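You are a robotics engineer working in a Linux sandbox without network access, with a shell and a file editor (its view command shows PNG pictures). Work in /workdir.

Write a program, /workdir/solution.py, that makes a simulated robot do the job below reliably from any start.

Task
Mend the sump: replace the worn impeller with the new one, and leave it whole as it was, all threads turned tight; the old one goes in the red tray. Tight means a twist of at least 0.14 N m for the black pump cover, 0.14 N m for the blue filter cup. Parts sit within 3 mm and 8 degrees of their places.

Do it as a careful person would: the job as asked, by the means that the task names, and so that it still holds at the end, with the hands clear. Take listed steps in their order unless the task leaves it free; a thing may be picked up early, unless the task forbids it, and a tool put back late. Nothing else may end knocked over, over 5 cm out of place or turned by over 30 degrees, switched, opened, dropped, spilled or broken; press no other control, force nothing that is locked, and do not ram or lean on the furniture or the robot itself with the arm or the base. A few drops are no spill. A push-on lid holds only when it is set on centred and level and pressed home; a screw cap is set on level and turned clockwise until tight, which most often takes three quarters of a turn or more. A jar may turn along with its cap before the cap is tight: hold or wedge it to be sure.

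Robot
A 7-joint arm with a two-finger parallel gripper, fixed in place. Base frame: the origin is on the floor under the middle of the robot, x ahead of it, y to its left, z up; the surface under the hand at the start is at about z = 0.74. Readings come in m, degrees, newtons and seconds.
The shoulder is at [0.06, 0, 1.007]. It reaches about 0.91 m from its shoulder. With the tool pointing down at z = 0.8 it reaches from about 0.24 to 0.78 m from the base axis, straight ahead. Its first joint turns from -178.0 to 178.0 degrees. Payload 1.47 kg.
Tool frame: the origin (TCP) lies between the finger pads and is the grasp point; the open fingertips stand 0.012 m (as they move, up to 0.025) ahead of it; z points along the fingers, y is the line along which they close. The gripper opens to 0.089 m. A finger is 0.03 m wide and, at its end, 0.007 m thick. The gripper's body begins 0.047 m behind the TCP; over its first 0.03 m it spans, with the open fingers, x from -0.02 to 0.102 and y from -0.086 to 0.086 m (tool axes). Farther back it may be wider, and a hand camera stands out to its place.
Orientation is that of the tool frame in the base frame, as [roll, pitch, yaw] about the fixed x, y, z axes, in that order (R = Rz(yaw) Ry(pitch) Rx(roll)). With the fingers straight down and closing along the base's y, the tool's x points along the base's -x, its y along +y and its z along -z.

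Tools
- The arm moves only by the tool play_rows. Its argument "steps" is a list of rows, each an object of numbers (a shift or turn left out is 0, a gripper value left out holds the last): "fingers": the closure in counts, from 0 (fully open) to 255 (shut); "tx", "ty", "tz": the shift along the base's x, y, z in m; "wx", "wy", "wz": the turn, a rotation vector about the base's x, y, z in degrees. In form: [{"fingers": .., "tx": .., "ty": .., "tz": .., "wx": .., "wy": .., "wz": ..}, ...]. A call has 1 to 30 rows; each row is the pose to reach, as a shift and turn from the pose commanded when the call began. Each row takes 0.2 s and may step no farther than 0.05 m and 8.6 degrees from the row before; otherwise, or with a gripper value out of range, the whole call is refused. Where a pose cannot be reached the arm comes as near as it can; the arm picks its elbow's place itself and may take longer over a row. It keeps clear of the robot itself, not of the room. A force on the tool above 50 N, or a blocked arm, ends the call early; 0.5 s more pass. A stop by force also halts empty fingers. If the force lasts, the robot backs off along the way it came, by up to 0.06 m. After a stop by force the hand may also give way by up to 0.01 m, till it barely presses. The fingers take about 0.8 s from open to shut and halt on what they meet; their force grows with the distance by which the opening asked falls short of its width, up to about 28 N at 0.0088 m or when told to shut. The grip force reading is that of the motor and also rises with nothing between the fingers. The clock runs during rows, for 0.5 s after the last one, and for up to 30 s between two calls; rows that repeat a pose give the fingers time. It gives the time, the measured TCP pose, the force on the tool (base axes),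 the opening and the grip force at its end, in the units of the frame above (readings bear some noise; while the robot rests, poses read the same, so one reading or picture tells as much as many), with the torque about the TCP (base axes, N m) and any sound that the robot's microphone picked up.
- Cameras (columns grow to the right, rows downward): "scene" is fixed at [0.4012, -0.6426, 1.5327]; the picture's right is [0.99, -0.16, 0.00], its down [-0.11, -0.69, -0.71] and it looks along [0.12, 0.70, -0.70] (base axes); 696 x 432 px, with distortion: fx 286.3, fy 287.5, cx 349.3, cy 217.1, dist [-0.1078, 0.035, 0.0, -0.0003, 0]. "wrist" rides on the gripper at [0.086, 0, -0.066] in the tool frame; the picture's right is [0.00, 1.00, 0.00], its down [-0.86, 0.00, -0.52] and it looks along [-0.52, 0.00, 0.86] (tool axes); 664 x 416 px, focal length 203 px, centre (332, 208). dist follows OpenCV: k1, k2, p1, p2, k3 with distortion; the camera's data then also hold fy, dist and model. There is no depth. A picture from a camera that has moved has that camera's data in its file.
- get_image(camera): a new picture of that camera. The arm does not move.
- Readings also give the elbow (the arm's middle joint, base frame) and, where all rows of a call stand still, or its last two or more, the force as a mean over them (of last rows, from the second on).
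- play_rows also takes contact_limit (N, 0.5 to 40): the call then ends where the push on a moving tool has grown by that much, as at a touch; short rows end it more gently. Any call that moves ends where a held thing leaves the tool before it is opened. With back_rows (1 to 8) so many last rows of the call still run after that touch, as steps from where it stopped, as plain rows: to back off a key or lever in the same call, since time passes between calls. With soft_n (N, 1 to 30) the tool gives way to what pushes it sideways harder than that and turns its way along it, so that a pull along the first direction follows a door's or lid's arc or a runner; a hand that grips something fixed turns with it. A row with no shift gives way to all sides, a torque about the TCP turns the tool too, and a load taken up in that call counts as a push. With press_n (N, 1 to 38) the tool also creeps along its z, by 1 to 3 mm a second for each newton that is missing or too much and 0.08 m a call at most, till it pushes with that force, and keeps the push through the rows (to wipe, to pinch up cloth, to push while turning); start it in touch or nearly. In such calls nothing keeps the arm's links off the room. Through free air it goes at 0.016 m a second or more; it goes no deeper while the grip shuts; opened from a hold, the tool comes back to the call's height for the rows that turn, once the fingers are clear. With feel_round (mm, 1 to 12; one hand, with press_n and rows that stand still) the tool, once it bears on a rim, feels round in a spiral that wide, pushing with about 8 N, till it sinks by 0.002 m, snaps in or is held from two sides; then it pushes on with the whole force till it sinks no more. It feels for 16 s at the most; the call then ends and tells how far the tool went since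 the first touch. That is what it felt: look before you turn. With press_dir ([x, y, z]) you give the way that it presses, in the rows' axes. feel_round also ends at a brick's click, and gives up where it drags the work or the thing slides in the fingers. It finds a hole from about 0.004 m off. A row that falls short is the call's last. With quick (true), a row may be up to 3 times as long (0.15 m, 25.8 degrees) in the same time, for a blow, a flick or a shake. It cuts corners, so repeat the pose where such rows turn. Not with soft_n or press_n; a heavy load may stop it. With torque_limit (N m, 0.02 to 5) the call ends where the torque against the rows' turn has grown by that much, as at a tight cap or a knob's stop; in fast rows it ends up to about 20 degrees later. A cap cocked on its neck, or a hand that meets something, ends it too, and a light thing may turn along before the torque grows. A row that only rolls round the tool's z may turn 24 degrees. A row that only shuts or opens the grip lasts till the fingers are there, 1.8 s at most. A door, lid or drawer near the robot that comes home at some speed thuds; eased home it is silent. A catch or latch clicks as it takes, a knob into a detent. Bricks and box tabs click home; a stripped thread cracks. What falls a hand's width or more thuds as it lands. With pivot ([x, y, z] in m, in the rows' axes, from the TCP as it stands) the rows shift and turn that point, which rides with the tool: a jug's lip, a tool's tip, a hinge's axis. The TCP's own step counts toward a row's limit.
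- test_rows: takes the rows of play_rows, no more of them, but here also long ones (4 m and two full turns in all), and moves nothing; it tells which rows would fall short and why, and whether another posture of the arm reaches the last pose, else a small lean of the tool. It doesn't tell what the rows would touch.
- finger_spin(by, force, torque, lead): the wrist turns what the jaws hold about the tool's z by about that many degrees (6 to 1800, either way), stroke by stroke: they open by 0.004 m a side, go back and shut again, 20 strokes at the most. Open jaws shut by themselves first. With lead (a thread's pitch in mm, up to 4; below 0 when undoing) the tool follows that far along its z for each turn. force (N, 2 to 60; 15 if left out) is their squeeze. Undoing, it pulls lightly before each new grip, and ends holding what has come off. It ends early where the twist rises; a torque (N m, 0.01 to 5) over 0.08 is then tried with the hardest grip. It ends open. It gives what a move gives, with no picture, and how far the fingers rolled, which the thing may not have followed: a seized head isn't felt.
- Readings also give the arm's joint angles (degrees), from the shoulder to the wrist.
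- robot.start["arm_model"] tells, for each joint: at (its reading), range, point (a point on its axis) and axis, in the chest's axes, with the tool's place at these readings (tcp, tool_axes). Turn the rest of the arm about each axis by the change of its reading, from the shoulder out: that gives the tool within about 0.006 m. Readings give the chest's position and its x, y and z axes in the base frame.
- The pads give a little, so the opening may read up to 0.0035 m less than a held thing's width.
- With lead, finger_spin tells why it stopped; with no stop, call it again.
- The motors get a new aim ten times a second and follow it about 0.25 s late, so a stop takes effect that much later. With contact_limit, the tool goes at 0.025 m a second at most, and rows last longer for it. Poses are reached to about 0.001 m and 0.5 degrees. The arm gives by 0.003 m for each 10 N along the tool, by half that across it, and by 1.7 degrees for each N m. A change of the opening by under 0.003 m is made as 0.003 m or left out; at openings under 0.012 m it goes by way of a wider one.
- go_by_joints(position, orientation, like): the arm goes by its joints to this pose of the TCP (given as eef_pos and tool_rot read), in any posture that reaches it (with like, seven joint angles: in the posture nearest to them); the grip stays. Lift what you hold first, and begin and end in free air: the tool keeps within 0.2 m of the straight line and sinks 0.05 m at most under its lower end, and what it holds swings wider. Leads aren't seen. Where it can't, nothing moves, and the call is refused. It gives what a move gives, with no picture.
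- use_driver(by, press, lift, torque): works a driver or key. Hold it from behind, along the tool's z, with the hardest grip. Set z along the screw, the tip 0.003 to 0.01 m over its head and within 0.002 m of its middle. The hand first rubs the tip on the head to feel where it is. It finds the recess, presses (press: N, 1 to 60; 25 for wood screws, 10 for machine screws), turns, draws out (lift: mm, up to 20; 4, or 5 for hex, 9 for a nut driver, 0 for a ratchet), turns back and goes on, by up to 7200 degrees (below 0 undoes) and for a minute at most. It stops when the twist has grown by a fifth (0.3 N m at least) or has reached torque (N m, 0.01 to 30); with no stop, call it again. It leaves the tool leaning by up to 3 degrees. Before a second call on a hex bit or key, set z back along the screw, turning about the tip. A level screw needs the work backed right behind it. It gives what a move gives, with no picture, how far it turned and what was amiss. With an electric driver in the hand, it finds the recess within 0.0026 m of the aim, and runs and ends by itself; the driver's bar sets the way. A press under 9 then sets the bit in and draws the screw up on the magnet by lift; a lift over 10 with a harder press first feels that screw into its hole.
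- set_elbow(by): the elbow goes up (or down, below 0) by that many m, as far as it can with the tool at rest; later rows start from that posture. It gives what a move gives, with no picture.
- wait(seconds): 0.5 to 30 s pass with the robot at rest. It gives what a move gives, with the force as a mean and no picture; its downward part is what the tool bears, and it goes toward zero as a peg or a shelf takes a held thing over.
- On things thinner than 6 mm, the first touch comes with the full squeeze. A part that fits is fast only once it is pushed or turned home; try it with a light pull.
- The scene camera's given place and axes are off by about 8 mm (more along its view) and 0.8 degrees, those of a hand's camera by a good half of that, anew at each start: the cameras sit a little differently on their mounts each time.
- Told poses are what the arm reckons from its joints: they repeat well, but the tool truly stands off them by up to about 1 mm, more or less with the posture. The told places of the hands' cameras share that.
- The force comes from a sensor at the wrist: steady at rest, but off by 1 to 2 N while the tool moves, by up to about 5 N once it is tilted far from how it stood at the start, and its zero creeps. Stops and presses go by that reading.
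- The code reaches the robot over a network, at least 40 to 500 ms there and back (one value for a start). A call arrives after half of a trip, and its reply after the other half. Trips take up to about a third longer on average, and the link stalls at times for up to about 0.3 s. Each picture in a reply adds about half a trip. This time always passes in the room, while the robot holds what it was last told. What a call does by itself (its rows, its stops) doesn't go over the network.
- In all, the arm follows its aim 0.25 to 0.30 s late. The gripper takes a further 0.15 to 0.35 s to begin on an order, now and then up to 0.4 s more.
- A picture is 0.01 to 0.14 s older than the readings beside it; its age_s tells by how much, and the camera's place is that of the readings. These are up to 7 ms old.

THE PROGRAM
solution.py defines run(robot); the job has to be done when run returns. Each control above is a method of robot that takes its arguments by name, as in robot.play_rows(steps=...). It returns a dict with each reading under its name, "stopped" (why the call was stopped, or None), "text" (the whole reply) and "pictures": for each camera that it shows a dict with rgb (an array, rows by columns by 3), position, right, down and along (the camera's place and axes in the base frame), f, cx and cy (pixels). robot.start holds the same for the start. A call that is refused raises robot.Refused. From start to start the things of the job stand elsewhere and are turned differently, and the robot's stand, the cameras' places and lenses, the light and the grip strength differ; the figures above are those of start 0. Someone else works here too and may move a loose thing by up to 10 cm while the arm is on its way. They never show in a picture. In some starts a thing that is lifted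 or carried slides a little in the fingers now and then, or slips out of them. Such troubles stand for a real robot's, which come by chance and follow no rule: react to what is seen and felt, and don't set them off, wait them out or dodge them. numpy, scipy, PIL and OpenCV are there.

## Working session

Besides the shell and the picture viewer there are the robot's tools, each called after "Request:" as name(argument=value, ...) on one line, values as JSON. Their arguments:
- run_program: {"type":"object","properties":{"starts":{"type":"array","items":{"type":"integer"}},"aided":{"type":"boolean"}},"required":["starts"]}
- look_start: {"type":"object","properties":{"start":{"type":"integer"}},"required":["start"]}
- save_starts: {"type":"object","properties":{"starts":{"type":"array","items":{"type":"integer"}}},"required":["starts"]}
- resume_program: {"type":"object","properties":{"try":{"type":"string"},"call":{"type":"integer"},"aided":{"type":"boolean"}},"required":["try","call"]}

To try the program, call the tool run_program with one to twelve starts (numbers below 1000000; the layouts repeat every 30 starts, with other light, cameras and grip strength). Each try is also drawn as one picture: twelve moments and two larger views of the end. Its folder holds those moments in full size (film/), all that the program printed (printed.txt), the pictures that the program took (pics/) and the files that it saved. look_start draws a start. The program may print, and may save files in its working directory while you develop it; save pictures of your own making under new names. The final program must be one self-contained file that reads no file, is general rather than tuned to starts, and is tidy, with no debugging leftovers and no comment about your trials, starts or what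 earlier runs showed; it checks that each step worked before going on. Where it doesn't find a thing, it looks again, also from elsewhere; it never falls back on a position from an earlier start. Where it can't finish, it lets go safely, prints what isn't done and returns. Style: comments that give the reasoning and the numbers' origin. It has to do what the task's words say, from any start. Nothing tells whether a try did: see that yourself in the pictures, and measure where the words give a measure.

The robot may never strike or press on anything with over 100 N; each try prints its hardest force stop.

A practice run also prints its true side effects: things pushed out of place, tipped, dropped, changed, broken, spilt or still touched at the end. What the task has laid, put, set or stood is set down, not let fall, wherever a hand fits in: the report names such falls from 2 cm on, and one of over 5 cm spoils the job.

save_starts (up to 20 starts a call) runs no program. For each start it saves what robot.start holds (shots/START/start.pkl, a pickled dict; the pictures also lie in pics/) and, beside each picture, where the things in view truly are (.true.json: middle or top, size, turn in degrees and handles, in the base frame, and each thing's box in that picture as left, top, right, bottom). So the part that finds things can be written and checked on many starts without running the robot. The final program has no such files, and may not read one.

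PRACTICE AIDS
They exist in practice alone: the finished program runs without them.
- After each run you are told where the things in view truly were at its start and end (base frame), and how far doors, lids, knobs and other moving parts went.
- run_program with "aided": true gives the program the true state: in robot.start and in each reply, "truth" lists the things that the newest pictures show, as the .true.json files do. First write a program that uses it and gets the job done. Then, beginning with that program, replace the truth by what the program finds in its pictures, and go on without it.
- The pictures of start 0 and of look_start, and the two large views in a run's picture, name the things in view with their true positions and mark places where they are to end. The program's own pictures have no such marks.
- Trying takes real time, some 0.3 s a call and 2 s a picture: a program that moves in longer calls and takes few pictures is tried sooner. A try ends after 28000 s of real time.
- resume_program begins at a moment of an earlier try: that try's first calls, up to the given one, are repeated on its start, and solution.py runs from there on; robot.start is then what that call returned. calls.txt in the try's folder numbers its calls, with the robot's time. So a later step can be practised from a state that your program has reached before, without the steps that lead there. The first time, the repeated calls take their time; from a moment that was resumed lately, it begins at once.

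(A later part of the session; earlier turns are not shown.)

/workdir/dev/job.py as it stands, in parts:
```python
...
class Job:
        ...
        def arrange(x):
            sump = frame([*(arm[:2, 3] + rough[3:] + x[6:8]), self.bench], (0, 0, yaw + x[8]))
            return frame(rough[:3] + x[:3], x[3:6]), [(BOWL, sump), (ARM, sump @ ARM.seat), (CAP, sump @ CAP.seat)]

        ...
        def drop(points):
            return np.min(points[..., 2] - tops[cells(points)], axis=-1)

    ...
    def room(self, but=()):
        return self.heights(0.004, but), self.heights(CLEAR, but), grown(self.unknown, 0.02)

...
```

```bash
cd /workdir; mkdir -p dev/old; cp dev/shapes.py dev/parts.py dev/sight.py dev/motion.py dev/job.py dev/old/
cat > dev/shapes.py <<'EOF'
"""Mends the sump: takes it apart, lays the worn impeller in the red tray, fits the new one and builds it up again.

Each part holds down or covers the next, so they come off in the order hub cap, spray arm, bearing ring, filter cup,
screen, pump cover. They are stood on bare bench and go back in the reverse order.

Everything is found in the wrist camera's pictures, by laying the edges of simple solid models on the edges seen.
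The parts fit with about 0.5 mm of play, far less than the camera's given place is off, so the camera is first
calibrated on the sump itself. Loose things may be moved, slide in the fingers or fall, so each is looked for anew
before a grip and measured in the fingers before it is fitted. A step that fails its check raises Trouble and is
begun again from what the pictures show then.

Lengths are in m (in mm where solids are drawn up), angles in degrees; poses are 4 x 4 matrices in the base frame.
"""

import contextlib
import copy
import functools

import cv2
import numpy as np
from scipy.spatial.transform import Rotation

MM = 0.001
RANDOM = np.random.default_rng(0)


# ---------------------------------------------------------------------------------------------------------------------
# Poses and solids
# ---------------------------------------------------------------------------------------------------------------------

def frame(place=(0, 0, 0), turn=(0, 0, 0)):
    """A pose from a place and a rotation vector."""
    pose = np.eye(4)
    pose[:3, :3] = Rotation.from_rotvec(turn, degrees=True).as_matrix()
    pose[:3, 3] = place
    return pose


def spun(degrees):
    """A turn about z."""
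    return frame(turn=(0, 0, degrees))


def carried(pose, points):
    """Points given in a pose's own frame, in the frame round it."""
    return points @ pose[:3, :3].T + pose[:3, 3]


def heading(pose):
    return np.degrees(np.arctan2(pose[1, 0], pose[0, 0]))


def tilt(pose):
    return np.degrees(np.arccos(np.clip(pose[2, 2], -1, 1)))


def nearest(angle, to, period=360):
    """The angle, changed by whole periods to come nearest to another."""
    return angle + period * round((to - angle) / period)


class Solid:
    """A flat outline drawn up from one height to another. Its edges are rows of [point, direction, normal of one
    face, normal of the other]; an edge shows where one of its faces is turned to the eye. Each kind of solid gives
    its `extent` and, by outside(xy), how far points lie outside its outline."""

    def __init__(self, low, high):
        self.low, self.high = low * MM, high * MM

    def lattice(self, pitch):
        """Points that fill the solid, about `pitch` apart."""
        xs, ys, levels = (np.linspace(a, b, int((b - a) / pitch) + 2) for a, b in (*self.extent.T, (self.low, self.high)))
        xy = np.stack(np.meshgrid(xs, ys), -1).reshape(-1, 2)
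        xy = xy[self.outside(xy) < 0.5 * MM]
        return np.c_[np.tile(xy, (len(levels), 1)), np.repeat(levels, len(xy))]

    def holds(self, points):
        return (self.outside(points[:, :2]) < 0) & (points[:, 2] > self.low) & (points[:, 2] < self.high)

    def rims(self, points, normals, which):
        """The edges round the outline, at the top (t) and the bottom (b)."""
        rows = [np.zeros((0, 4, 3))]
        for letter, z, up in (("t", self.high, 1), ("b", self.low, -1)):
            if letter in which:
                edge = np.zeros((len(points), 4, 3))
                edge[:, 0, :2], edge[:, 0, 2] = points, z
                edge[:, 1, :2] = normals[:, ::-1] * [-1, 1]
                edge[:, 2, :2], edge[:, 3, 2] = normals, up
                rows.append(edge)
        return np.concatenate(rows)

    def flanks(self, eye):
        """The edges that only this eye sees; flat walls have none."""
        return np.zeros((0, 4, 3))


class Disc(Solid):
    """A cylinder or, with a bore, a tube. `rims` names the edges that show: t(op), b(ottom), i(nner top)."""

    def __init__(self, radius, low, high, rims="tb", bore=0, at=(0, 0)):
        super().__init__(low, high)
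        self.radius, self.bore, self.at = radius * MM, bore * MM, np.array(at) * MM
        self.extent = self.at + [[-self.radius], [self.radius]]
        self.edges = np.r_[self.circle(self.radius, 1, rims), self.circle(self.bore, -1, "t" if "i" in rims else "")]

    def circle(self, radius, side, which):
        # The count grows with the root of the radius, so that big rims do not outvote small ones.
        angles = np.linspace(0, 2 * np.pi, int(8 * np.sqrt(radius / MM)) + 8, endpoint=False)
        ways = np.c_[np.cos(angles), np.sin(angles)]
        return self.rims(self.at + radius * ways, side * ways, which)

    def outside(self, xy):
        r = np.linalg.norm(xy - self.at, axis=-1)
        return np.maximum(r - self.radius, self.bore - r) if self.bore else r - self.radius

    def flanks(self, eye):
        """The two lines where the round wall turns away from the eye."""
        way = eye[:2] - self.at
        heights = np.arange(self.low + 2 * MM, self.high - MM, 2 * MM)
        if np.linalg.norm(way) <= self.radius or not len(heights):
            return super().flanks(eye)
        angles = np.arctan2(way[1], way[0]) + np.array([-1, 1]) * np.arccos(self.radius / np.linalg.norm(way))
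        edge = np.zeros((2, len(heights), 4, 3))
        edge[..., 0, :2] = (self.at + self.radius * np.c_[np.cos(angles), np.sin(angles)])[:, None]
        edge[..., 0, 2], edge[..., 1, 2] = heights, 1
        return edge.reshape(-1, 4, 3)


class Slab(Solid):
    """A prism whose corners go anticlockwise round a convex outline."""

    def __init__(self, corners, low, high, rims="tb", turn=0):
        super().__init__(low, high)
        self.corners = np.array(corners, float) @ spun(turn)[:2, :2].T * MM
        self.extent = np.array([self.corners.min(axis=0), self.corners.max(axis=0)])
        sides = np.roll(self.corners, -1, axis=0) - self.corners
        lengths = np.linalg.norm(sides, axis=1)
        self.normals = sides[:, ::-1] * [1, -1] / lengths[:, None]
        counts = np.round(lengths / max(3 * MM, lengths.max() / 24)).astype(int)
        side = np.repeat(np.arange(len(sides)), counts)
        shares = np.concatenate([(np.arange(n) + 0.5) / max(n, 1) for n in counts])
        self.edges = self.rims(self.corners[side] + shares[:, None] * sides[side], self.normals[side], rims)

    def outside(self, xy):
        return (xy @ self.normals.T - np.sum(self.normals * self.corners, axis=1)).max(axis=-1)


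def box(x0, x1, y0, y1, low, high, **more):
    return Slab([(x0, y0), (x1, y0), (x1, y1), (x0, y1)], low, high, **more)


def hidden(solids, points, eye):
    """Which points have one of the solids between them and the eye (all in the solids' frame). A ray's first 1.5 mm
    do not count, so that no edge is hidden by its own solid."""
    rays = eye - points
    rise = np.where(np.abs(rays[:, 2]) < 1e-6, 1e-6, rays[:, 2])
    first = 1.5 * MM / np.linalg.norm(rays, axis=1)
    result = np.zeros(len(points), bool)
    for solid in solids:
        ends = (np.array([[solid.low], [solid.high]]) - points[:, 2]) / rise
        near, far = np.maximum(ends.min(axis=0), first), np.minimum(ends.max(axis=0), 1)
        crossing = np.flatnonzero(near < far)
        along = np.linspace(near[crossing], far[crossing], 16)
        inside = solid.outside(points[crossing, :2] + along[..., None] * rays[crossing, :2]) < -0.2 * MM
        result[crossing] |= inside.any(axis=0)
    return result
EOF
cat > dev/parts.py <<'EOF'
# ---------------------------------------------------------------------------------------------------------------------
# The parts. Their sizes (mm) are measured on them: widths between the jaws, heights by touch, the rest in pictures.
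# ---------------------------------------------------------------------------------------------------------------------

class Thing:
    """A part's model, with its origin under the middle of its foot.

    period: the turn after which it looks the same (0 if it is round).
    seat: where its foot is in the whole sump; that frame stands on the bench, with the filter cup toward -y.
    neck, waist: the height at which it is taken and its width there, from above and from the side."""

    def __init__(self, name, solids, colour, period=0, seat=None, neck=(0, 0), waist=None):
        self.name, self.solids, self.colour, self.period = name, solids, colour, period
        self.neck, self.waist = np.array(neck) * MM, np.array(waist or neck) * MM
        self.seat = None if seat is None else frame(np.array(seat) * MM)
        self.height = max(solid.high for solid in solids)
        self.middle = np.array([0, 0, self.height / 2])
        self.edges = np.concatenate([solid.edges for solid in solids])
        self.radius = np.linalg.norm(self.edges[:, 0, :2], axis=1).max()
        # Shuffled, so that the first few points are a fair sample of all.
        self.flesh = RANDOM.permutation(np.concatenate([solid.lattice(3 * MM) for solid in solids]))


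def impeller(name, colour):
    """A plate with a slot underneath for the shaft's blade, a hub and six vanes."""
    plate = [Disc(27, 0, 2.5), box(-3.5, 3.5, -2.5, 2.5, 0, 1, rims="b")]
    hub = [Disc(9, 0, 24, ""), Disc(8, 24, 25, "t")]
    vanes = [box(8, 26.5, 2.2, 3.8, 2.5, 10, rims="t", turn=turn) for turn in range(0, 360, 60)]
    return Thing(name, plate + hub + vanes, colour, period=60, seat=(0, 0, 38), neck=(19, 18), waist=(1, 54))


def spray_arm():
    """A hub with two tapering blades, each with four nozzles."""
    outline = [(20, -17.5), (148, -11), (162, -4), (162, 4), (148, 11), (20, 17.5)]
    blades = [Slab(outline, 2, 14, turn=turn) for turn in (0, 180)]
    nozzles = [Disc(3, 16, 16, "t", at=(side * x, side * y))
               for side in (1, -1) for x, y in ((48, 5), (78, -5), (108, 5), (143, -3))]
    return Thing("grey spray arm", [Disc(23.5, 0, 16, "tbi", bore=9.5), *blades, *nozzles],
                 "pale", period=180, seat=(0, 0, 116), neck=(6, 47))


WORN, NEW, ARM = impeller("worn impeller", "brown"), impeller("new impeller", "pale"), spray_arm()
CAP = Thing("red hub cap", [Disc(13, 0, 15.5, "b"), Disc(5.3, 0, 1, "b"), Disc(11.3, 15.5, 17, "t")],
            "red", seat=(0, 0, 133), neck=(7, 26))
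RING = Thing("yellow bearing ring", [Disc(18, 0, 12, "tbi", bore=9.4)], "yellow", seat=(0, 0, 104), neck=(6.5, 36))
# The cup is turned by the bar on its lid.
CUP = Thing("blue filter cup",
            [Disc(20.5, 0, 39, "b"), Disc(27, 39, 41.5), box(-21, 21, -5.5, 5.5, 41.5, 57.5, rims="t")],
            "blue", period=180, seat=(0, -66, 36), neck=(50, 12), waist=(39, 54))
# The screen is taken by its collar. Its hole for the cup lets it fit one way only.
SCREEN = Thing("steel screen",
               [Disc(95, 0, 3, "t", bore=15.5), Disc(21, 3, 18, "tbi", bore=15.5), Disc(22.5, 3, 3, "t", at=(0, -66))],
               "pale", period=360, seat=(0, 0, 72), neck=(10, 42))
# The cover is a hollow base, a tower by which it is turned, and the spindle for ring, arm and cap.
COVER = Thing("black pump cover",
              [Disc(41, 0, 31.5), Disc(36.5, 0, 1, "b"), Disc(14.8, 31.5, 67.5, "t"), Disc(8, 68, 96),
               Disc(5, 96, 107, "t")],
              "black", seat=(0, 0, 36), neck=(47, 30), waist=(52, 30))
# The bowl, with the pump's neck inside it, the two rails on which it stands and a box round its hose stubs.
BOWL = Thing("sump",
             [Disc(100, 30, 80, "t", bore=97), Disc(100, 0, 36, ""), Disc(35, 36, 47, "ti", bore=32.5),
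              *[box(x, x + 22, -105, 105, 0, 30, rims="") for x in (-85, 63)], box(-70, 70, 90, 122, 30, 62, rims="")],
             "pale", period=360)
TRAY = Thing("red tray",
             [box(-60, 60, -50, 50, 0, 4, rims="b"),
              *[box(-x, x, y - 3, y, 4, 25, rims="t", turn=turn)
                for x, y, turn in ((60, 50, 0), (50, 60, 90), (60, 50, 180), (50, 60, 270))]],
             "red", period=180)

STACK = (CAP, ARM, RING, CUP, SCREEN, COVER)  # in the order in which they come off
THREADED = (CUP, COVER)
PITCH = 0.004  # both threads take one turn and rise by this much in it

TIPS = 0.0245  # how far the fingertips stand ahead of the TCP at openings under 0.04 m (0.012 m when wide open)
PAD = 0.020  # where a thing is held: just behind the tips, which then stay clear of what lies under it


def fingers(gap):
    """The two fingers in the tool's frame: 30 mm wide, reaching back 47 mm to the body and thickening toward it."""
    half, tip = gap / MM / 2, np.interp(gap, [0.04, 0.06, 0.089], [TIPS / MM, 21, 12])
    return [box(-15, 15, *sorted((side * half, side * (half + thick))), -47, end, rims="")
            for side in (1, -1) for thick, end in ((8, tip), (15, tip - 16), (32, tip - 45))]


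@functools.lru_cache(64)
def hand_points(gap):
    """Points on the hand in the tool's frame: those of the fingers, and those of the rest. The rest is the body with
    the camera (from the gripper's data), the wrist, and the camera's line of sight to the pads, which has to stay
    free too if a grip is to be checked."""
    body = [box(-20, 102, -45, 45, -100, -47), box(-20, 20, -86, 86, -77, -47),
            Disc(50, -200, -90), Disc(125, -300, -200)]
    sight = np.linspace([0.045, 0, -0.025], [0.086, 0, -0.066], 6)
    return (np.concatenate([solid.lattice(9 * MM) for solid in fingers(gap)]),
            np.concatenate([sight, *[solid.lattice(22 * MM) for solid in body]]))
EOF
cat > dev/sight.py <<'EOF'
# ---------------------------------------------------------------------------------------------------------------------
# Finding a model in pictures
# ---------------------------------------------------------------------------------------------------------------------

# Light and colour cast vary, so each picture is scaled until the wooden bench has this colour.
WOOD = np.array([120.0, 90.0, 66.0])
# The parts' colours beside the wood's, as logarithms of red / green, blue / green and brightness: the usual values
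# and their play. Brightness has most play, because of shadows and glints.
COLOURS = {"wood": ((0, 0, -0.1), (0.13, 0.2, 1.0)),
           "red": ((0.6, 0.1, -0.3), (0.3, 0.2, 1.2)),
           "blue": ((-0.65, 0.72, -0.2), (0.3, 0.3, 1.2)),
           "yellow": ((-0.06, -0.7, 0), (0.18, 0.38, 1.2)),
           "brown": ((-0.03, -0.06, -0.8), (0.1, 0.13, 0.55)),
           "pale": ((-0.25, 0.25, 0.5), (0.13, 0.14, 0.7)),
           "black": ((-0.25, 0.27, -0.9), (0.13, 0.14, 0.6))}
# Edges are sought in brightness, red less green and yellow less blue.
CHANNELS = np.array([[1 / 3, 1, 0.5], [1 / 3, -1, 0.5], [1 / 3, 0, -1]], np.float32)
# A model in its true place has half or more of its edges borne out; grain and shadows bear out up to a third.
SURE = 0.33


def wood_colour(rgb):
    """The median of the brownish pixels in the upper half of a picture of the bench, where no fingers are."""
    pixels = rgb[: len(rgb) // 2].reshape(-1, 3).astype(float)
    r, g, b = pixels.T
    return np.median(pixels[(r > 1.05 * g) & (g > 1.05 * b) & (g > 30)], axis=0)


def sample(image, pixels):
    """The image's values between its pixels, for any array of [column, row]; 0 outside it."""
    flat = pixels.reshape(-1, pixels.shape[-2], 2).astype(np.float32)
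    return cv2.remap(image, flat, None, cv2.INTER_LINEAR).reshape(pixels.shape[:-1] + image.shape[2:])


def camera_pose(picture):
    pose = frame(picture["position"])
    axes = np.array([picture[axis] for axis in ("right", "down", "along")]).T
    pose[:3, :3] = Rotation.from_matrix(axes).as_matrix()
    return pose


class View:
    """A picture of the wrist camera, with the poses of the tool and of the camera (as told, and as corrected)."""

    def __init__(self, picture, mount, gap, wood):
        # The centre is given from the picture's corner, while arrays count from the first pixel's middle.
        self.f, self.middle = picture["f"], np.array([picture["cx"], picture["cy"]]) - 0.5
        self.camera = self.told = camera_pose(picture)
        self.tool, self.fingers = self.told @ np.linalg.inv(mount), fingers(gap)
        self.rgb = (picture["rgb"] * (WOOD / wood)).astype(np.float32)
        self.size = np.array(self.rgb.shape[1::-1])
        self.channels = cv2.GaussianBlur(self.rgb @ CHANNELS, (0, 0), 0.6)
        self.maps = {}

    def project(self, points, camera=None):
        local = carried(np.linalg.inv(self.camera if camera is None else camera), points)
        return self.middle + self.f * local[..., :2] / np.maximum(local[..., 2:], 0.01)

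    def likeness(self, colour):
        """For each pixel, how like that colour it is (0 to 1). The fingers are blanked, lest they pass for a part."""
        if colour not in self.maps:
            r, g, b = np.moveaxis(np.log((cv2.GaussianBlur(self.rgb, (0, 0), 0.8) + 8) / (WOOD + 8)), -1, 0)
            usual, play = COLOURS[colour]
            off = np.sum(((np.dstack([r - g, b - g, (r + g + b) / 3]) - usual) / play) ** 2, axis=-1)
            like = (1 / (1 + off ** 2)).astype(np.float32)
            for solid in self.fingers:
                corners = np.array([[*corner, z] for corner in solid.corners for z in (solid.low, solid.high)])
                cv2.fillConvexPoly(like, cv2.convexHull(self.project(carried(self.tool, corners)).astype(np.int32)), 0)
            self.maps[colour] = like
        return self.maps[colour]

    def shows(self, colour, points):
        """How like that colour the picture is at these points in the room."""
        return sample(self.likeness(colour), self.project(points))

    def grain(self, blur):
        """For each pixel the direction of the edges near it, as the cosine and sine of twice their angle; shorter
        where they run every way or are faint (a slope under 2.5 % of the brightness is mostly noise)."""
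        if blur not in self.maps:
            dx, dy = (cv2.Sobel(self.channels, -1, *order, scale=1 / 8) for order in ((1, 0), (0, 1)))
            xx, xy, yy = (cv2.GaussianBlur(np.sum(a * b, axis=-1), (0, 0), blur)
                          for a, b in ((dx, dx), (dx, dy), (dy, dy)))
            faint = 0.025 * (self.channels[..., 0] + 25)
            self.maps[blur] = np.dstack([yy - xx, -2 * xy]) / (xx + yy + faint ** 2)[..., None]
        return self.maps[blur]

    def rate(self, thing, poses, blur, count):
        """A quick rating of many poses by `count` edge points: edges that run as the thing's own do, and its colour
        inside its outline but not 4 mm outside. Five points more are counted than show, so a few prove little."""
        local = (np.linalg.inv(self.camera) @ poses).astype(np.float32)
        turn, shift = local[:, :3, :3], local[:, None, :3, 3]
        edges = thing.edges[np.linspace(0, len(thing.edges) - 1, count).astype(int)].astype(np.float32)

        def pixels(points):
            seen = (turn.reshape(-1, 3) @ points.T.astype(np.float32)).reshape(len(poses), 3, -1)
            seen = seen.transpose(0, 2, 1) + shift
            return self.middle.astype(np.float32) + seen[..., :2] * (self.f / np.maximum(seen[..., 2:], 0.01))

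        eye = -(shift @ turn)[:, 0]
        first, second = (eye @ edges[:, k].T > np.sum(edges[:, k] * edges[:, 0], axis=1) for k in (2, 3))
        shown, outline = first | second, first ^ second
        at = pixels(edges[:, 0])
        u, v = np.moveaxis(pixels(edges[:, 0] + MM * edges[:, 1]) - at, -1, 0)
        grain = sample(self.grain(blur), at)
        agree = (grain[..., 0] * (u * u - v * v) + grain[..., 1] * 2 * u * v) / (u * u + v * v + 1e-9)
        rates = 2 * np.sum(agree * shown, axis=1) / (shown.sum(axis=1) + 5)
        if thing.colour:
            inside = sample(self.likeness(thing.colour), pixels(thing.flesh[: count // 2]))
            outside = sample(self.likeness(thing.colour), pixels(edges[:, 0] + 4 * MM * (edges[:, 2] + edges[:, 3])))
            rates += inside.mean(axis=1) - np.sum(outside * outline, axis=1) / (outline.sum(axis=1) + 5)
        return rates

    def visible(self, thing, pose, others):
        """The edges of a thing that are in this picture, and behind neither itself, the fingers nor other things."""
        eye = carried(np.linalg.inv(pose), self.camera[:3, 3])
        facing = np.einsum("nij,nj->ni", thing.edges[:, 2:], eye - thing.edges[:, 0]) > 0
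        edges = np.concatenate([thing.edges[facing.any(axis=1)], *[solid.flanks(eye) for solid in thing.solids]])
        pixels = self.project(carried(pose, edges[:, 0]))
        edges = edges[((pixels > 6) & (pixels < self.size - 6)).all(axis=1)]
        screens = [(other.solids, place) for other, place in others if other is not thing]
        for solids, place in [(thing.solids, pose), (self.fingers, self.tool), *screens]:
            back = np.linalg.inv(place)
            edges = edges[~hidden(solids, carried(back @ pose, edges[:, 0]), carried(back, self.camera[:3, 3]))]
        return edges

    def match(self, edges, pose, reach):
        """Looks square to each edge, up to `reach` pixels, for the step in the picture that is strongest and nearest
        and runs the same way. Gives the edges' normals, the pixels found and how clear each step is (0 to 1)."""
        pixels = self.project(carried(pose, edges[:, 0]))
        along = self.project(carried(pose, edges[:, 0] + 0.1 * MM * edges[:, 1])) - pixels
        along /= np.linalg.norm(along, axis=1, keepdims=True) + 1e-9
        normals = along[:, ::-1] * [1, -1]
        offsets = np.arange(-reach - 1, reach + 1.01, 0.5)
        lines = pixels[:, None] + offsets[:, None] * normals[:, None]
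        strip = np.array([sample(self.channels, lines + k * along[:, None]) for k in (-1, 0, 1)])
        across = np.linalg.norm((strip[:, :, 2:] - strip[:, :, :-2]).mean(axis=0), axis=-1)
        sideways = np.linalg.norm(strip[2] - strip[0], axis=-1)[:, 2:-2] / 2
        left, peak, right = across[:, :-2], across[:, 1:-1], across[:, 2:]
        faint = 0.03 * (strip[1, :, 2:-2, 0] + 25)
        clear = np.clip((peak ** 2 - 2 * sideways ** 2) / (peak ** 2 + faint ** 2), 0, 1)
        clear *= (peak >= left) & (peak > right)
        best = np.argmax(clear * np.sqrt(peak) * np.exp(-(offsets[2:-2] / reach) ** 2), axis=1)
        # A parabola through the peak and its neighbours places the step between the samples.
        pick = np.arange(len(edges)), best
        bend = np.minimum(left[pick] - 2 * peak[pick] + right[pick], -1e-6)
        found = offsets[2:-2][best] + np.clip(0.25 * (left[pick] - right[pick]) / bend, -0.25, 0.25)
        return normals, pixels + found[:, None] * normals, clear[pick]


def as_seen(thing, view, pose):
    """A copy of the thing with just those edges that this picture shows clearly, each moved to where it is seen.
    Fitted to a later picture, it tells how the thing has slid in the fingers, free of the model's own errors."""
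    edges = view.visible(thing, pose, ())
    _, found, clear = view.match(edges, pose, 1.5)
    points = carried(np.linalg.inv(view.camera) @ pose, edges[:, 0])
    points[:, :2] = (found - view.middle) / view.f * points[:, 2:]
    edges[:, 0] = carried(np.linalg.inv(pose) @ view.camera, points)
    flanks = ~edges[:, 2].any(axis=1)
    edges[flanks, 2:] = carried(np.linalg.inv(pose), view.camera[:3, 3]) - edges[flanks, :1]
    seen = copy.copy(thing)
    seen.edges, seen.solids, seen.colour = edges[clear > 0.6], [], None
    return seen


def adjust(views, arrange, spread, others, reaches):
    """Moves things until their edges lie on those in the pictures, matching them anew for each reach (pixels).
    arrange(x) gives the camera's shift on its mount (or None) and the things with their poses, for numbers x that are
    0 give or take `spread`. Returns x and the share of the edges that the pictures bear out to within a pixel."""
    x, spread = np.zeros(len(spread)), np.array(spread, float)
    pairs = []

    def misses(x):
        mount, things = arrange(x * spread)
        result = []
        for view, index, points, normals, found, _ in pairs:
            pixels = view.project(carried(things[index][1], points), None if mount is None else view.told @ mount)
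            result.append(np.sum(normals * (pixels - found), axis=1))
        return np.concatenate(result)

    for reach in reaches:
        mount, things = arrange(x * spread)
        pairs.clear()
        for view in views:
            if mount is not None:
                view.camera = view.told @ mount
            for index, (thing, pose) in enumerate(things):
                edges = view.visible(thing, pose, [*things, *others])
                if len(edges):
                    pairs.append((view, index, edges[:, 0], *view.match(edges, pose, reach)))
        if not pairs:
            return x * spread, 0.0
        clear = np.concatenate([pair[-1] for pair in pairs])
        # Gauss-Newton steps, with Cauchy weights against false matches and the spread as a prior.
        for _ in range(4):
            miss = misses(x)
            slopes = np.array([(misses(x + 1e-3 * unit) - miss) / 1e-3 for unit in np.eye(len(x))])
            weighted = slopes * clear / (1 + (miss / (0.3 * reach)) ** 2)
            x = x - np.linalg.solve(weighted @ slopes.T + np.eye(len(x)), weighted @ miss + x)
    return x * spread, float(np.sum(clear * np.exp(-misses(x) ** 2)) / (len(clear) + 10))


def varied(pose, axes, x):
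    """The pose shifted and turned by each row of x, along and about the given axes."""
    x = np.atleast_2d(x)
    moves = np.tile(np.eye(4), (len(x), 1, 1))
    moves[:, :3, :3], moves[:, :3, 3] = Rotation.from_rotvec(x[:, 3:], degrees=True).as_matrix(), x[:, :3]
    return axes @ moves @ np.linalg.inv(axes) @ pose


def search(thing, views, pose, axes, spread, drop):
    """The six changes of a pose, within `spread`, that suit the pictures best. Many are drawn at random; the best of
    them climb by ever smaller random steps while the worst third drops out. drop(points), if given, tells how far
    each set of points would fall, so that only poses which rest on something are drawn."""
    # A rating is felt some 4 mm away, so one pose is drawn for each 4 mm by which the edges can move.
    points = carried(np.linalg.inv(axes) @ pose, thing.edges[:, 0])
    levers = np.sqrt(np.sum(points ** 2, axis=1, keepdims=True) - points ** 2).max(axis=0)
    notch = np.r_[[4 * MM] * 3, np.degrees(4 * MM / levers)]
    notches = np.maximum(2 * spread / notch * [1, 1, drop is None, 1, 1, 1], 1)
    count = int(np.clip(notches.prod(), 400, 150000 if drop else 60000))

    def batches(x):
        return np.array_split(x, len(x) // 4000 + 1)

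    def rate(x, blur, detail):
        poses = (varied(pose, axes, batch) for batch in batches(x))
        return np.concatenate([np.mean([view.rate(thing, some, blur, detail) for view in views], 0) for some in poses])

    x = RANDOM.uniform(-spread, spread, (count, 6))
    if drop:
        outline = np.c_[thing.edges[:, 0], np.ones(len(thing.edges))][:: len(thing.edges) // 50]
        for batch in batches(x):
            batch[:, 2] -= drop((varied(pose, axes, batch)[:, :3] @ outline.T).transpose(0, 2, 1))
    x = x[np.argsort(-rate(x, 2.5, 60))[: max(24, count // 200)]]
    stride = max(1, notches.prod() / count) ** (1 / max(1, np.sum(notches > 1)))
    while stride > 0.1:
        steps = np.minimum(spread, notch * stride) * RANDOM.normal(0, 0.6, (len(x), 40, 6))
        steps[:, 0] = 0
        young = np.clip(x[:, None] + steps, -spread, spread)
        blur = 2.5 if stride > 0.4 else 1.5 if stride > 0.2 else 0.8
        rates = rate(young.reshape(-1, 6), blur, 150).reshape(len(x), 40)
        x = young[np.arange(len(x)), rates.argmax(axis=1)][np.argsort(-rates.max(axis=1))[: max(6, len(x) * 2 // 3)]]
        stride *= 0.7
    return x[:6]


def locate(thing, views, pose, spread, axes=None, others=(), drop=None):
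    """Where a thing is, given a guess and how far off that may be: three shifts and three turns, along and about
    axes that, if not given, stand upright in its middle. Returns the pose and how well the pictures bear it out."""
    axes = frame(carried(pose, thing.middle), (0, 0, heading(pose))) if axes is None else axes
    turn_shows = thing.period > 0 or spread[3] > 45 or 30 < tilt(np.linalg.inv(axes) @ pose) < 150
    spread = np.array(spread, float) * [1, 1, 1, 1, 1, turn_shows]
    free = np.flatnonzero(spread)

    def polish(rough):
        start, pivot = varied(pose, axes, rough)[0], axes @ frame(rough[:3])

        def moved(x):
            return varied(start, pivot, np.eye(6)[free].T @ x)[0]

        play = np.minimum(spread, [0.003] * 3 + [3] * 3)[free]
        x, share = adjust(views, lambda x: (None, [(thing, moved(x))]), play, others, (2, 1.5, 1.5))
        if thing.colour:
            colour = np.mean([view.shows(thing.colour, carried(moved(x), thing.flesh[:300])) for view in views])
            share *= min(1, 0.3 + 2 * colour)
        # Of two fits that are about as good, the one nearer to the guess is likelier.
        return share - 0.08 * np.linalg.norm((rough[free] + x) / spread[free]), moved(x), share

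    fits = map(polish, [np.zeros(6), *search(thing, views, pose, axes, spread, drop)])
    return max(fits, key=lambda fit: fit[0])[1:]
EOF
cat > dev/motion.py <<'EOF'
# ---------------------------------------------------------------------------------------------------------------------
# The arm. A stance is [x, y, z, yaw, lean about x, lean about y]: the tool points down with its x along the yaw, and
# is then leant. The yaw is not wrapped, so that it also tells how far the last joint is wound.
# ---------------------------------------------------------------------------------------------------------------------

SHOULDER = np.array([0.06, 0.0, 1.007])  # from the robot's data, as is the widest opening
WIDEST = 0.0889
TOUCH = 3.5  # N; just above the 1 to 2 N by which the force reads wrong while the tool moves
UP = np.array([0, 0, 1.0, 0, 0, 0])
YAW = np.array([0, 0, 0, 1.0, 0, 0])


class Trouble(Exception):
    """A step went wrong; it may be tried again."""


class Slipped(Trouble):
    """What the fingers held has left them."""


def bearing(place):
    """The direction of a place from the shoulder."""
    return np.degrees(np.arctan2(place[1] - SHOULDER[1], place[0] - SHOULDER[0]))


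def lean_of(stance):
    return np.linalg.norm(stance[4:])


def wound(stance):
    """The last joint stands at about the bearing less the yaw, so this tells how far it is from its middle."""
    return stance[3] - bearing(stance)


def pose_of(stance):
    return frame(stance[:3], (*stance[4:], 0)) @ spun(stance[3]) @ frame(turn=(180, 0, 0))


def stance_of(pose, near=None):
    """The stance for a pose of the tool, with its yaw nearest to `near` or else with the wrist wound least."""
    axis = np.array([pose[1, 2], -pose[0, 2], 0])
    lean = axis / (np.linalg.norm(axis) + 1e-12) * (180 - tilt(pose))
    yaw = heading(frame(turn=-lean) @ pose)
    return np.r_[pose[:3, 3], nearest(yaw, bearing(pose[:3, 3]) if near is None else near), lean[:2]]


def backed_off(stance, rise):
    """The stance, drawn back along the tool until it is so much higher."""
    along = pose_of(stance)[:3, 2]
    return stance + np.r_[along * rise / along[2], 0, 0, 0]


def reachable(stance):
    """From the arm's model: the wrist's middle lies 0.247 m behind the TCP and 0.076 m to the side; the upper arm is
    0.298 m long and the forearm 0.351 m, with its axis 13 degrees below the line from elbow to wrist. The last joint
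    turns by 175 degrees, of which 20 are kept in hand, and more where a lean makes its angle less certain. A tool
    that comes into line with the forearm flips the wrist over, so it has to stay 10 degrees short of that."""
    along = pose_of(stance)[:3, 2]
    flange = stance[:3] - 0.247 * along - SHOULDER
    stretch = np.hypot(flange @ along, np.linalg.norm(np.cross(flange, along)) - 0.076)
    if not 0.14 < stretch < 0.643 or abs(wound(stance)) > 155 - 0.6 * lean_of(stance):
        return False
    reach = np.linalg.norm(flange[:2])
    at_wrist = np.arccos((0.351 ** 2 + stretch ** 2 - 0.298 ** 2) / (2 * 0.351 * stretch))
    forearm = np.arctan2(flange[2], reach - 0.076) - at_wrist
    return np.degrees(np.arctan2(along[:2] @ flange[:2] / reach, -along[2]) - forearm) + 13 < 80


def within_reach(stance):
    """The stance, drawn toward the middle of the arm's range until it is reached with 2 cm of height to spare."""
    stance = np.array(stance, float)
    for _ in range(60):
        if reachable(stance + UP * 0.02):
            break
        stance[:2] += 0.03 * ([0.45, 0] - stance[:2])
    return stance


def closure(gap):
    return int(round(255 * (1 - np.clip(gap / WIDEST, 0, 1))))


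def line(start, goal, step, turn):
    """The stances from start to goal, at most `step` m and `turn` degrees apart."""
    way = goal - start
    count = max(np.linalg.norm(way[:3]) / step, (abs(way[3]) + lean_of(way)) / turn, 1)
    return np.linspace(start, goal, int(np.ceil(count - 1e-6)) + 1)


class Arm:
    """Rows count from the pose last commanded, so this class keeps track of that pose, and of the last reply."""

    def __init__(self, robot):
        self.robot, self.sounds = robot, []
        self.now = self.stance = None
        self.adopt(robot.start)

    def adopt(self, reply):
        """Takes the measured pose as the commanded one, as the robot does when a call ends anywhere else."""
        self.now = reply
        pose = frame(reply["eef_pos"])
        pose[:3, :3] = Rotation.from_euler("xyz", reply["tool_rot"], degrees=True).as_matrix()
        self.stance = stance_of(pose, bearing(pose[:3, 3]) - reply["joint angles"][6])

    @property
    def gap(self):
        return self.now["finger_gap"]

    @property
    def twisted(self):
        """Whether the elbow, which the arm places itself, has drifted far out of the upright plane."""
        return abs(self.now["joint angles"][2]) > 30 or abs(self.now["joint angles"][4]) > 100

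    def play(self, rows, **options):
        """Plays rows. Returns why they ended early, or None."""
        self.now = self.robot.play_rows(steps=rows, **options)
        self.sounds += [text for text in self.now["text"].splitlines() if "heard" in text]
        why = self.now["stopped"] or ("out of reach" if "out of reach" in self.now["text"] else None)
        if why or "press_n" in options:
            before = self.stance
            self.adopt(self.now)
            if why and "row's line" in why:
                # After a touch the commanded pose stays on the rows' line, as far along as the tool got.
                way = np.array([rows[-1].get(axis, 0.0) for axis in ("tx", "ty", "tz")] + [0, 0, 0])
                self.stance = before + way * (way @ (self.stance - before)) / (way @ way + 1e-12)
        if why and "left the tool" in why:
            raise Slipped(why)
        return why

    def row(self, stance, gap):
        turn = Rotation.from_matrix(pose_of(stance)[:3, :3] @ pose_of(self.stance)[:3, :3].T).as_rotvec(degrees=True)
        row = dict(zip(("tx", "ty", "tz", "wx", "wy", "wz"), np.r_[stance[:3] - self.stance[:3], turn].tolist()))
        return row if gap is None else {**row, "fingers": closure(gap)}

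    def follow(self, stances, gap=None, **options):
        """One row for each stance and one more to come to rest, in calls of 20, which turn by less than 180 degrees."""
        for first in range(0, len(stances), 20):
            batch = [*stances[first:first + 20], *([stances[-1]] if first + 20 >= len(stances) else [])]
            why = self.play([self.row(stance, gap) for stance in batch], **options)
            if why:
                return why
            self.stance = np.array(batch[-1])
        return None

    def move(self, goal, step=0.03, turn=8, **options):
        """Straight to the goal, well within a row's limits of 0.05 m and 8.6 degrees."""
        return self.follow(line(self.stance, goal, step, turn)[1:], **options)

    def feel_to(self, goal, step=0.004):
        """Straight to the goal, or until the hand meets something. Tells whether it did."""
        return self.move(goal, step=step, contact_limit=TOUCH) is not None

    def lower(self, z, step=0.002):
        """Feels its way down to z. A stop acts 0.25 s late: at 2 mm a row that is 2.5 mm, or some 5 N more."""
        return self.feel_to(self.stance + UP * (z - self.stance[2]), step)

    def rise(self, z):
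        if z > self.stance[2] + MM:
            self.move(self.stance + UP * (z - self.stance[2]), step=0.02)

    def go_upright(self, stance):
        """Goes by the joints to a stance in free air, with the elbow in the upright plane through the tool."""
        angles = Rotation.from_matrix(pose_of(stance)[:3, :3]).as_euler("xyz", degrees=True).tolist()
        posture = [bearing(stance), 0, 0, 90, 0, 90, -wound(stance)]
        try:
            self.adopt(self.robot.go_by_joints(position=stance[:3].tolist(), orientation=angles, like=posture))
        except self.robot.Refused:
            self.adopt(self.robot.set_elbow(by=0.3))

    def fingers(self, gap):
        self.play([{"fingers": closure(gap)}])
EOF
```

```text
(no output)
```

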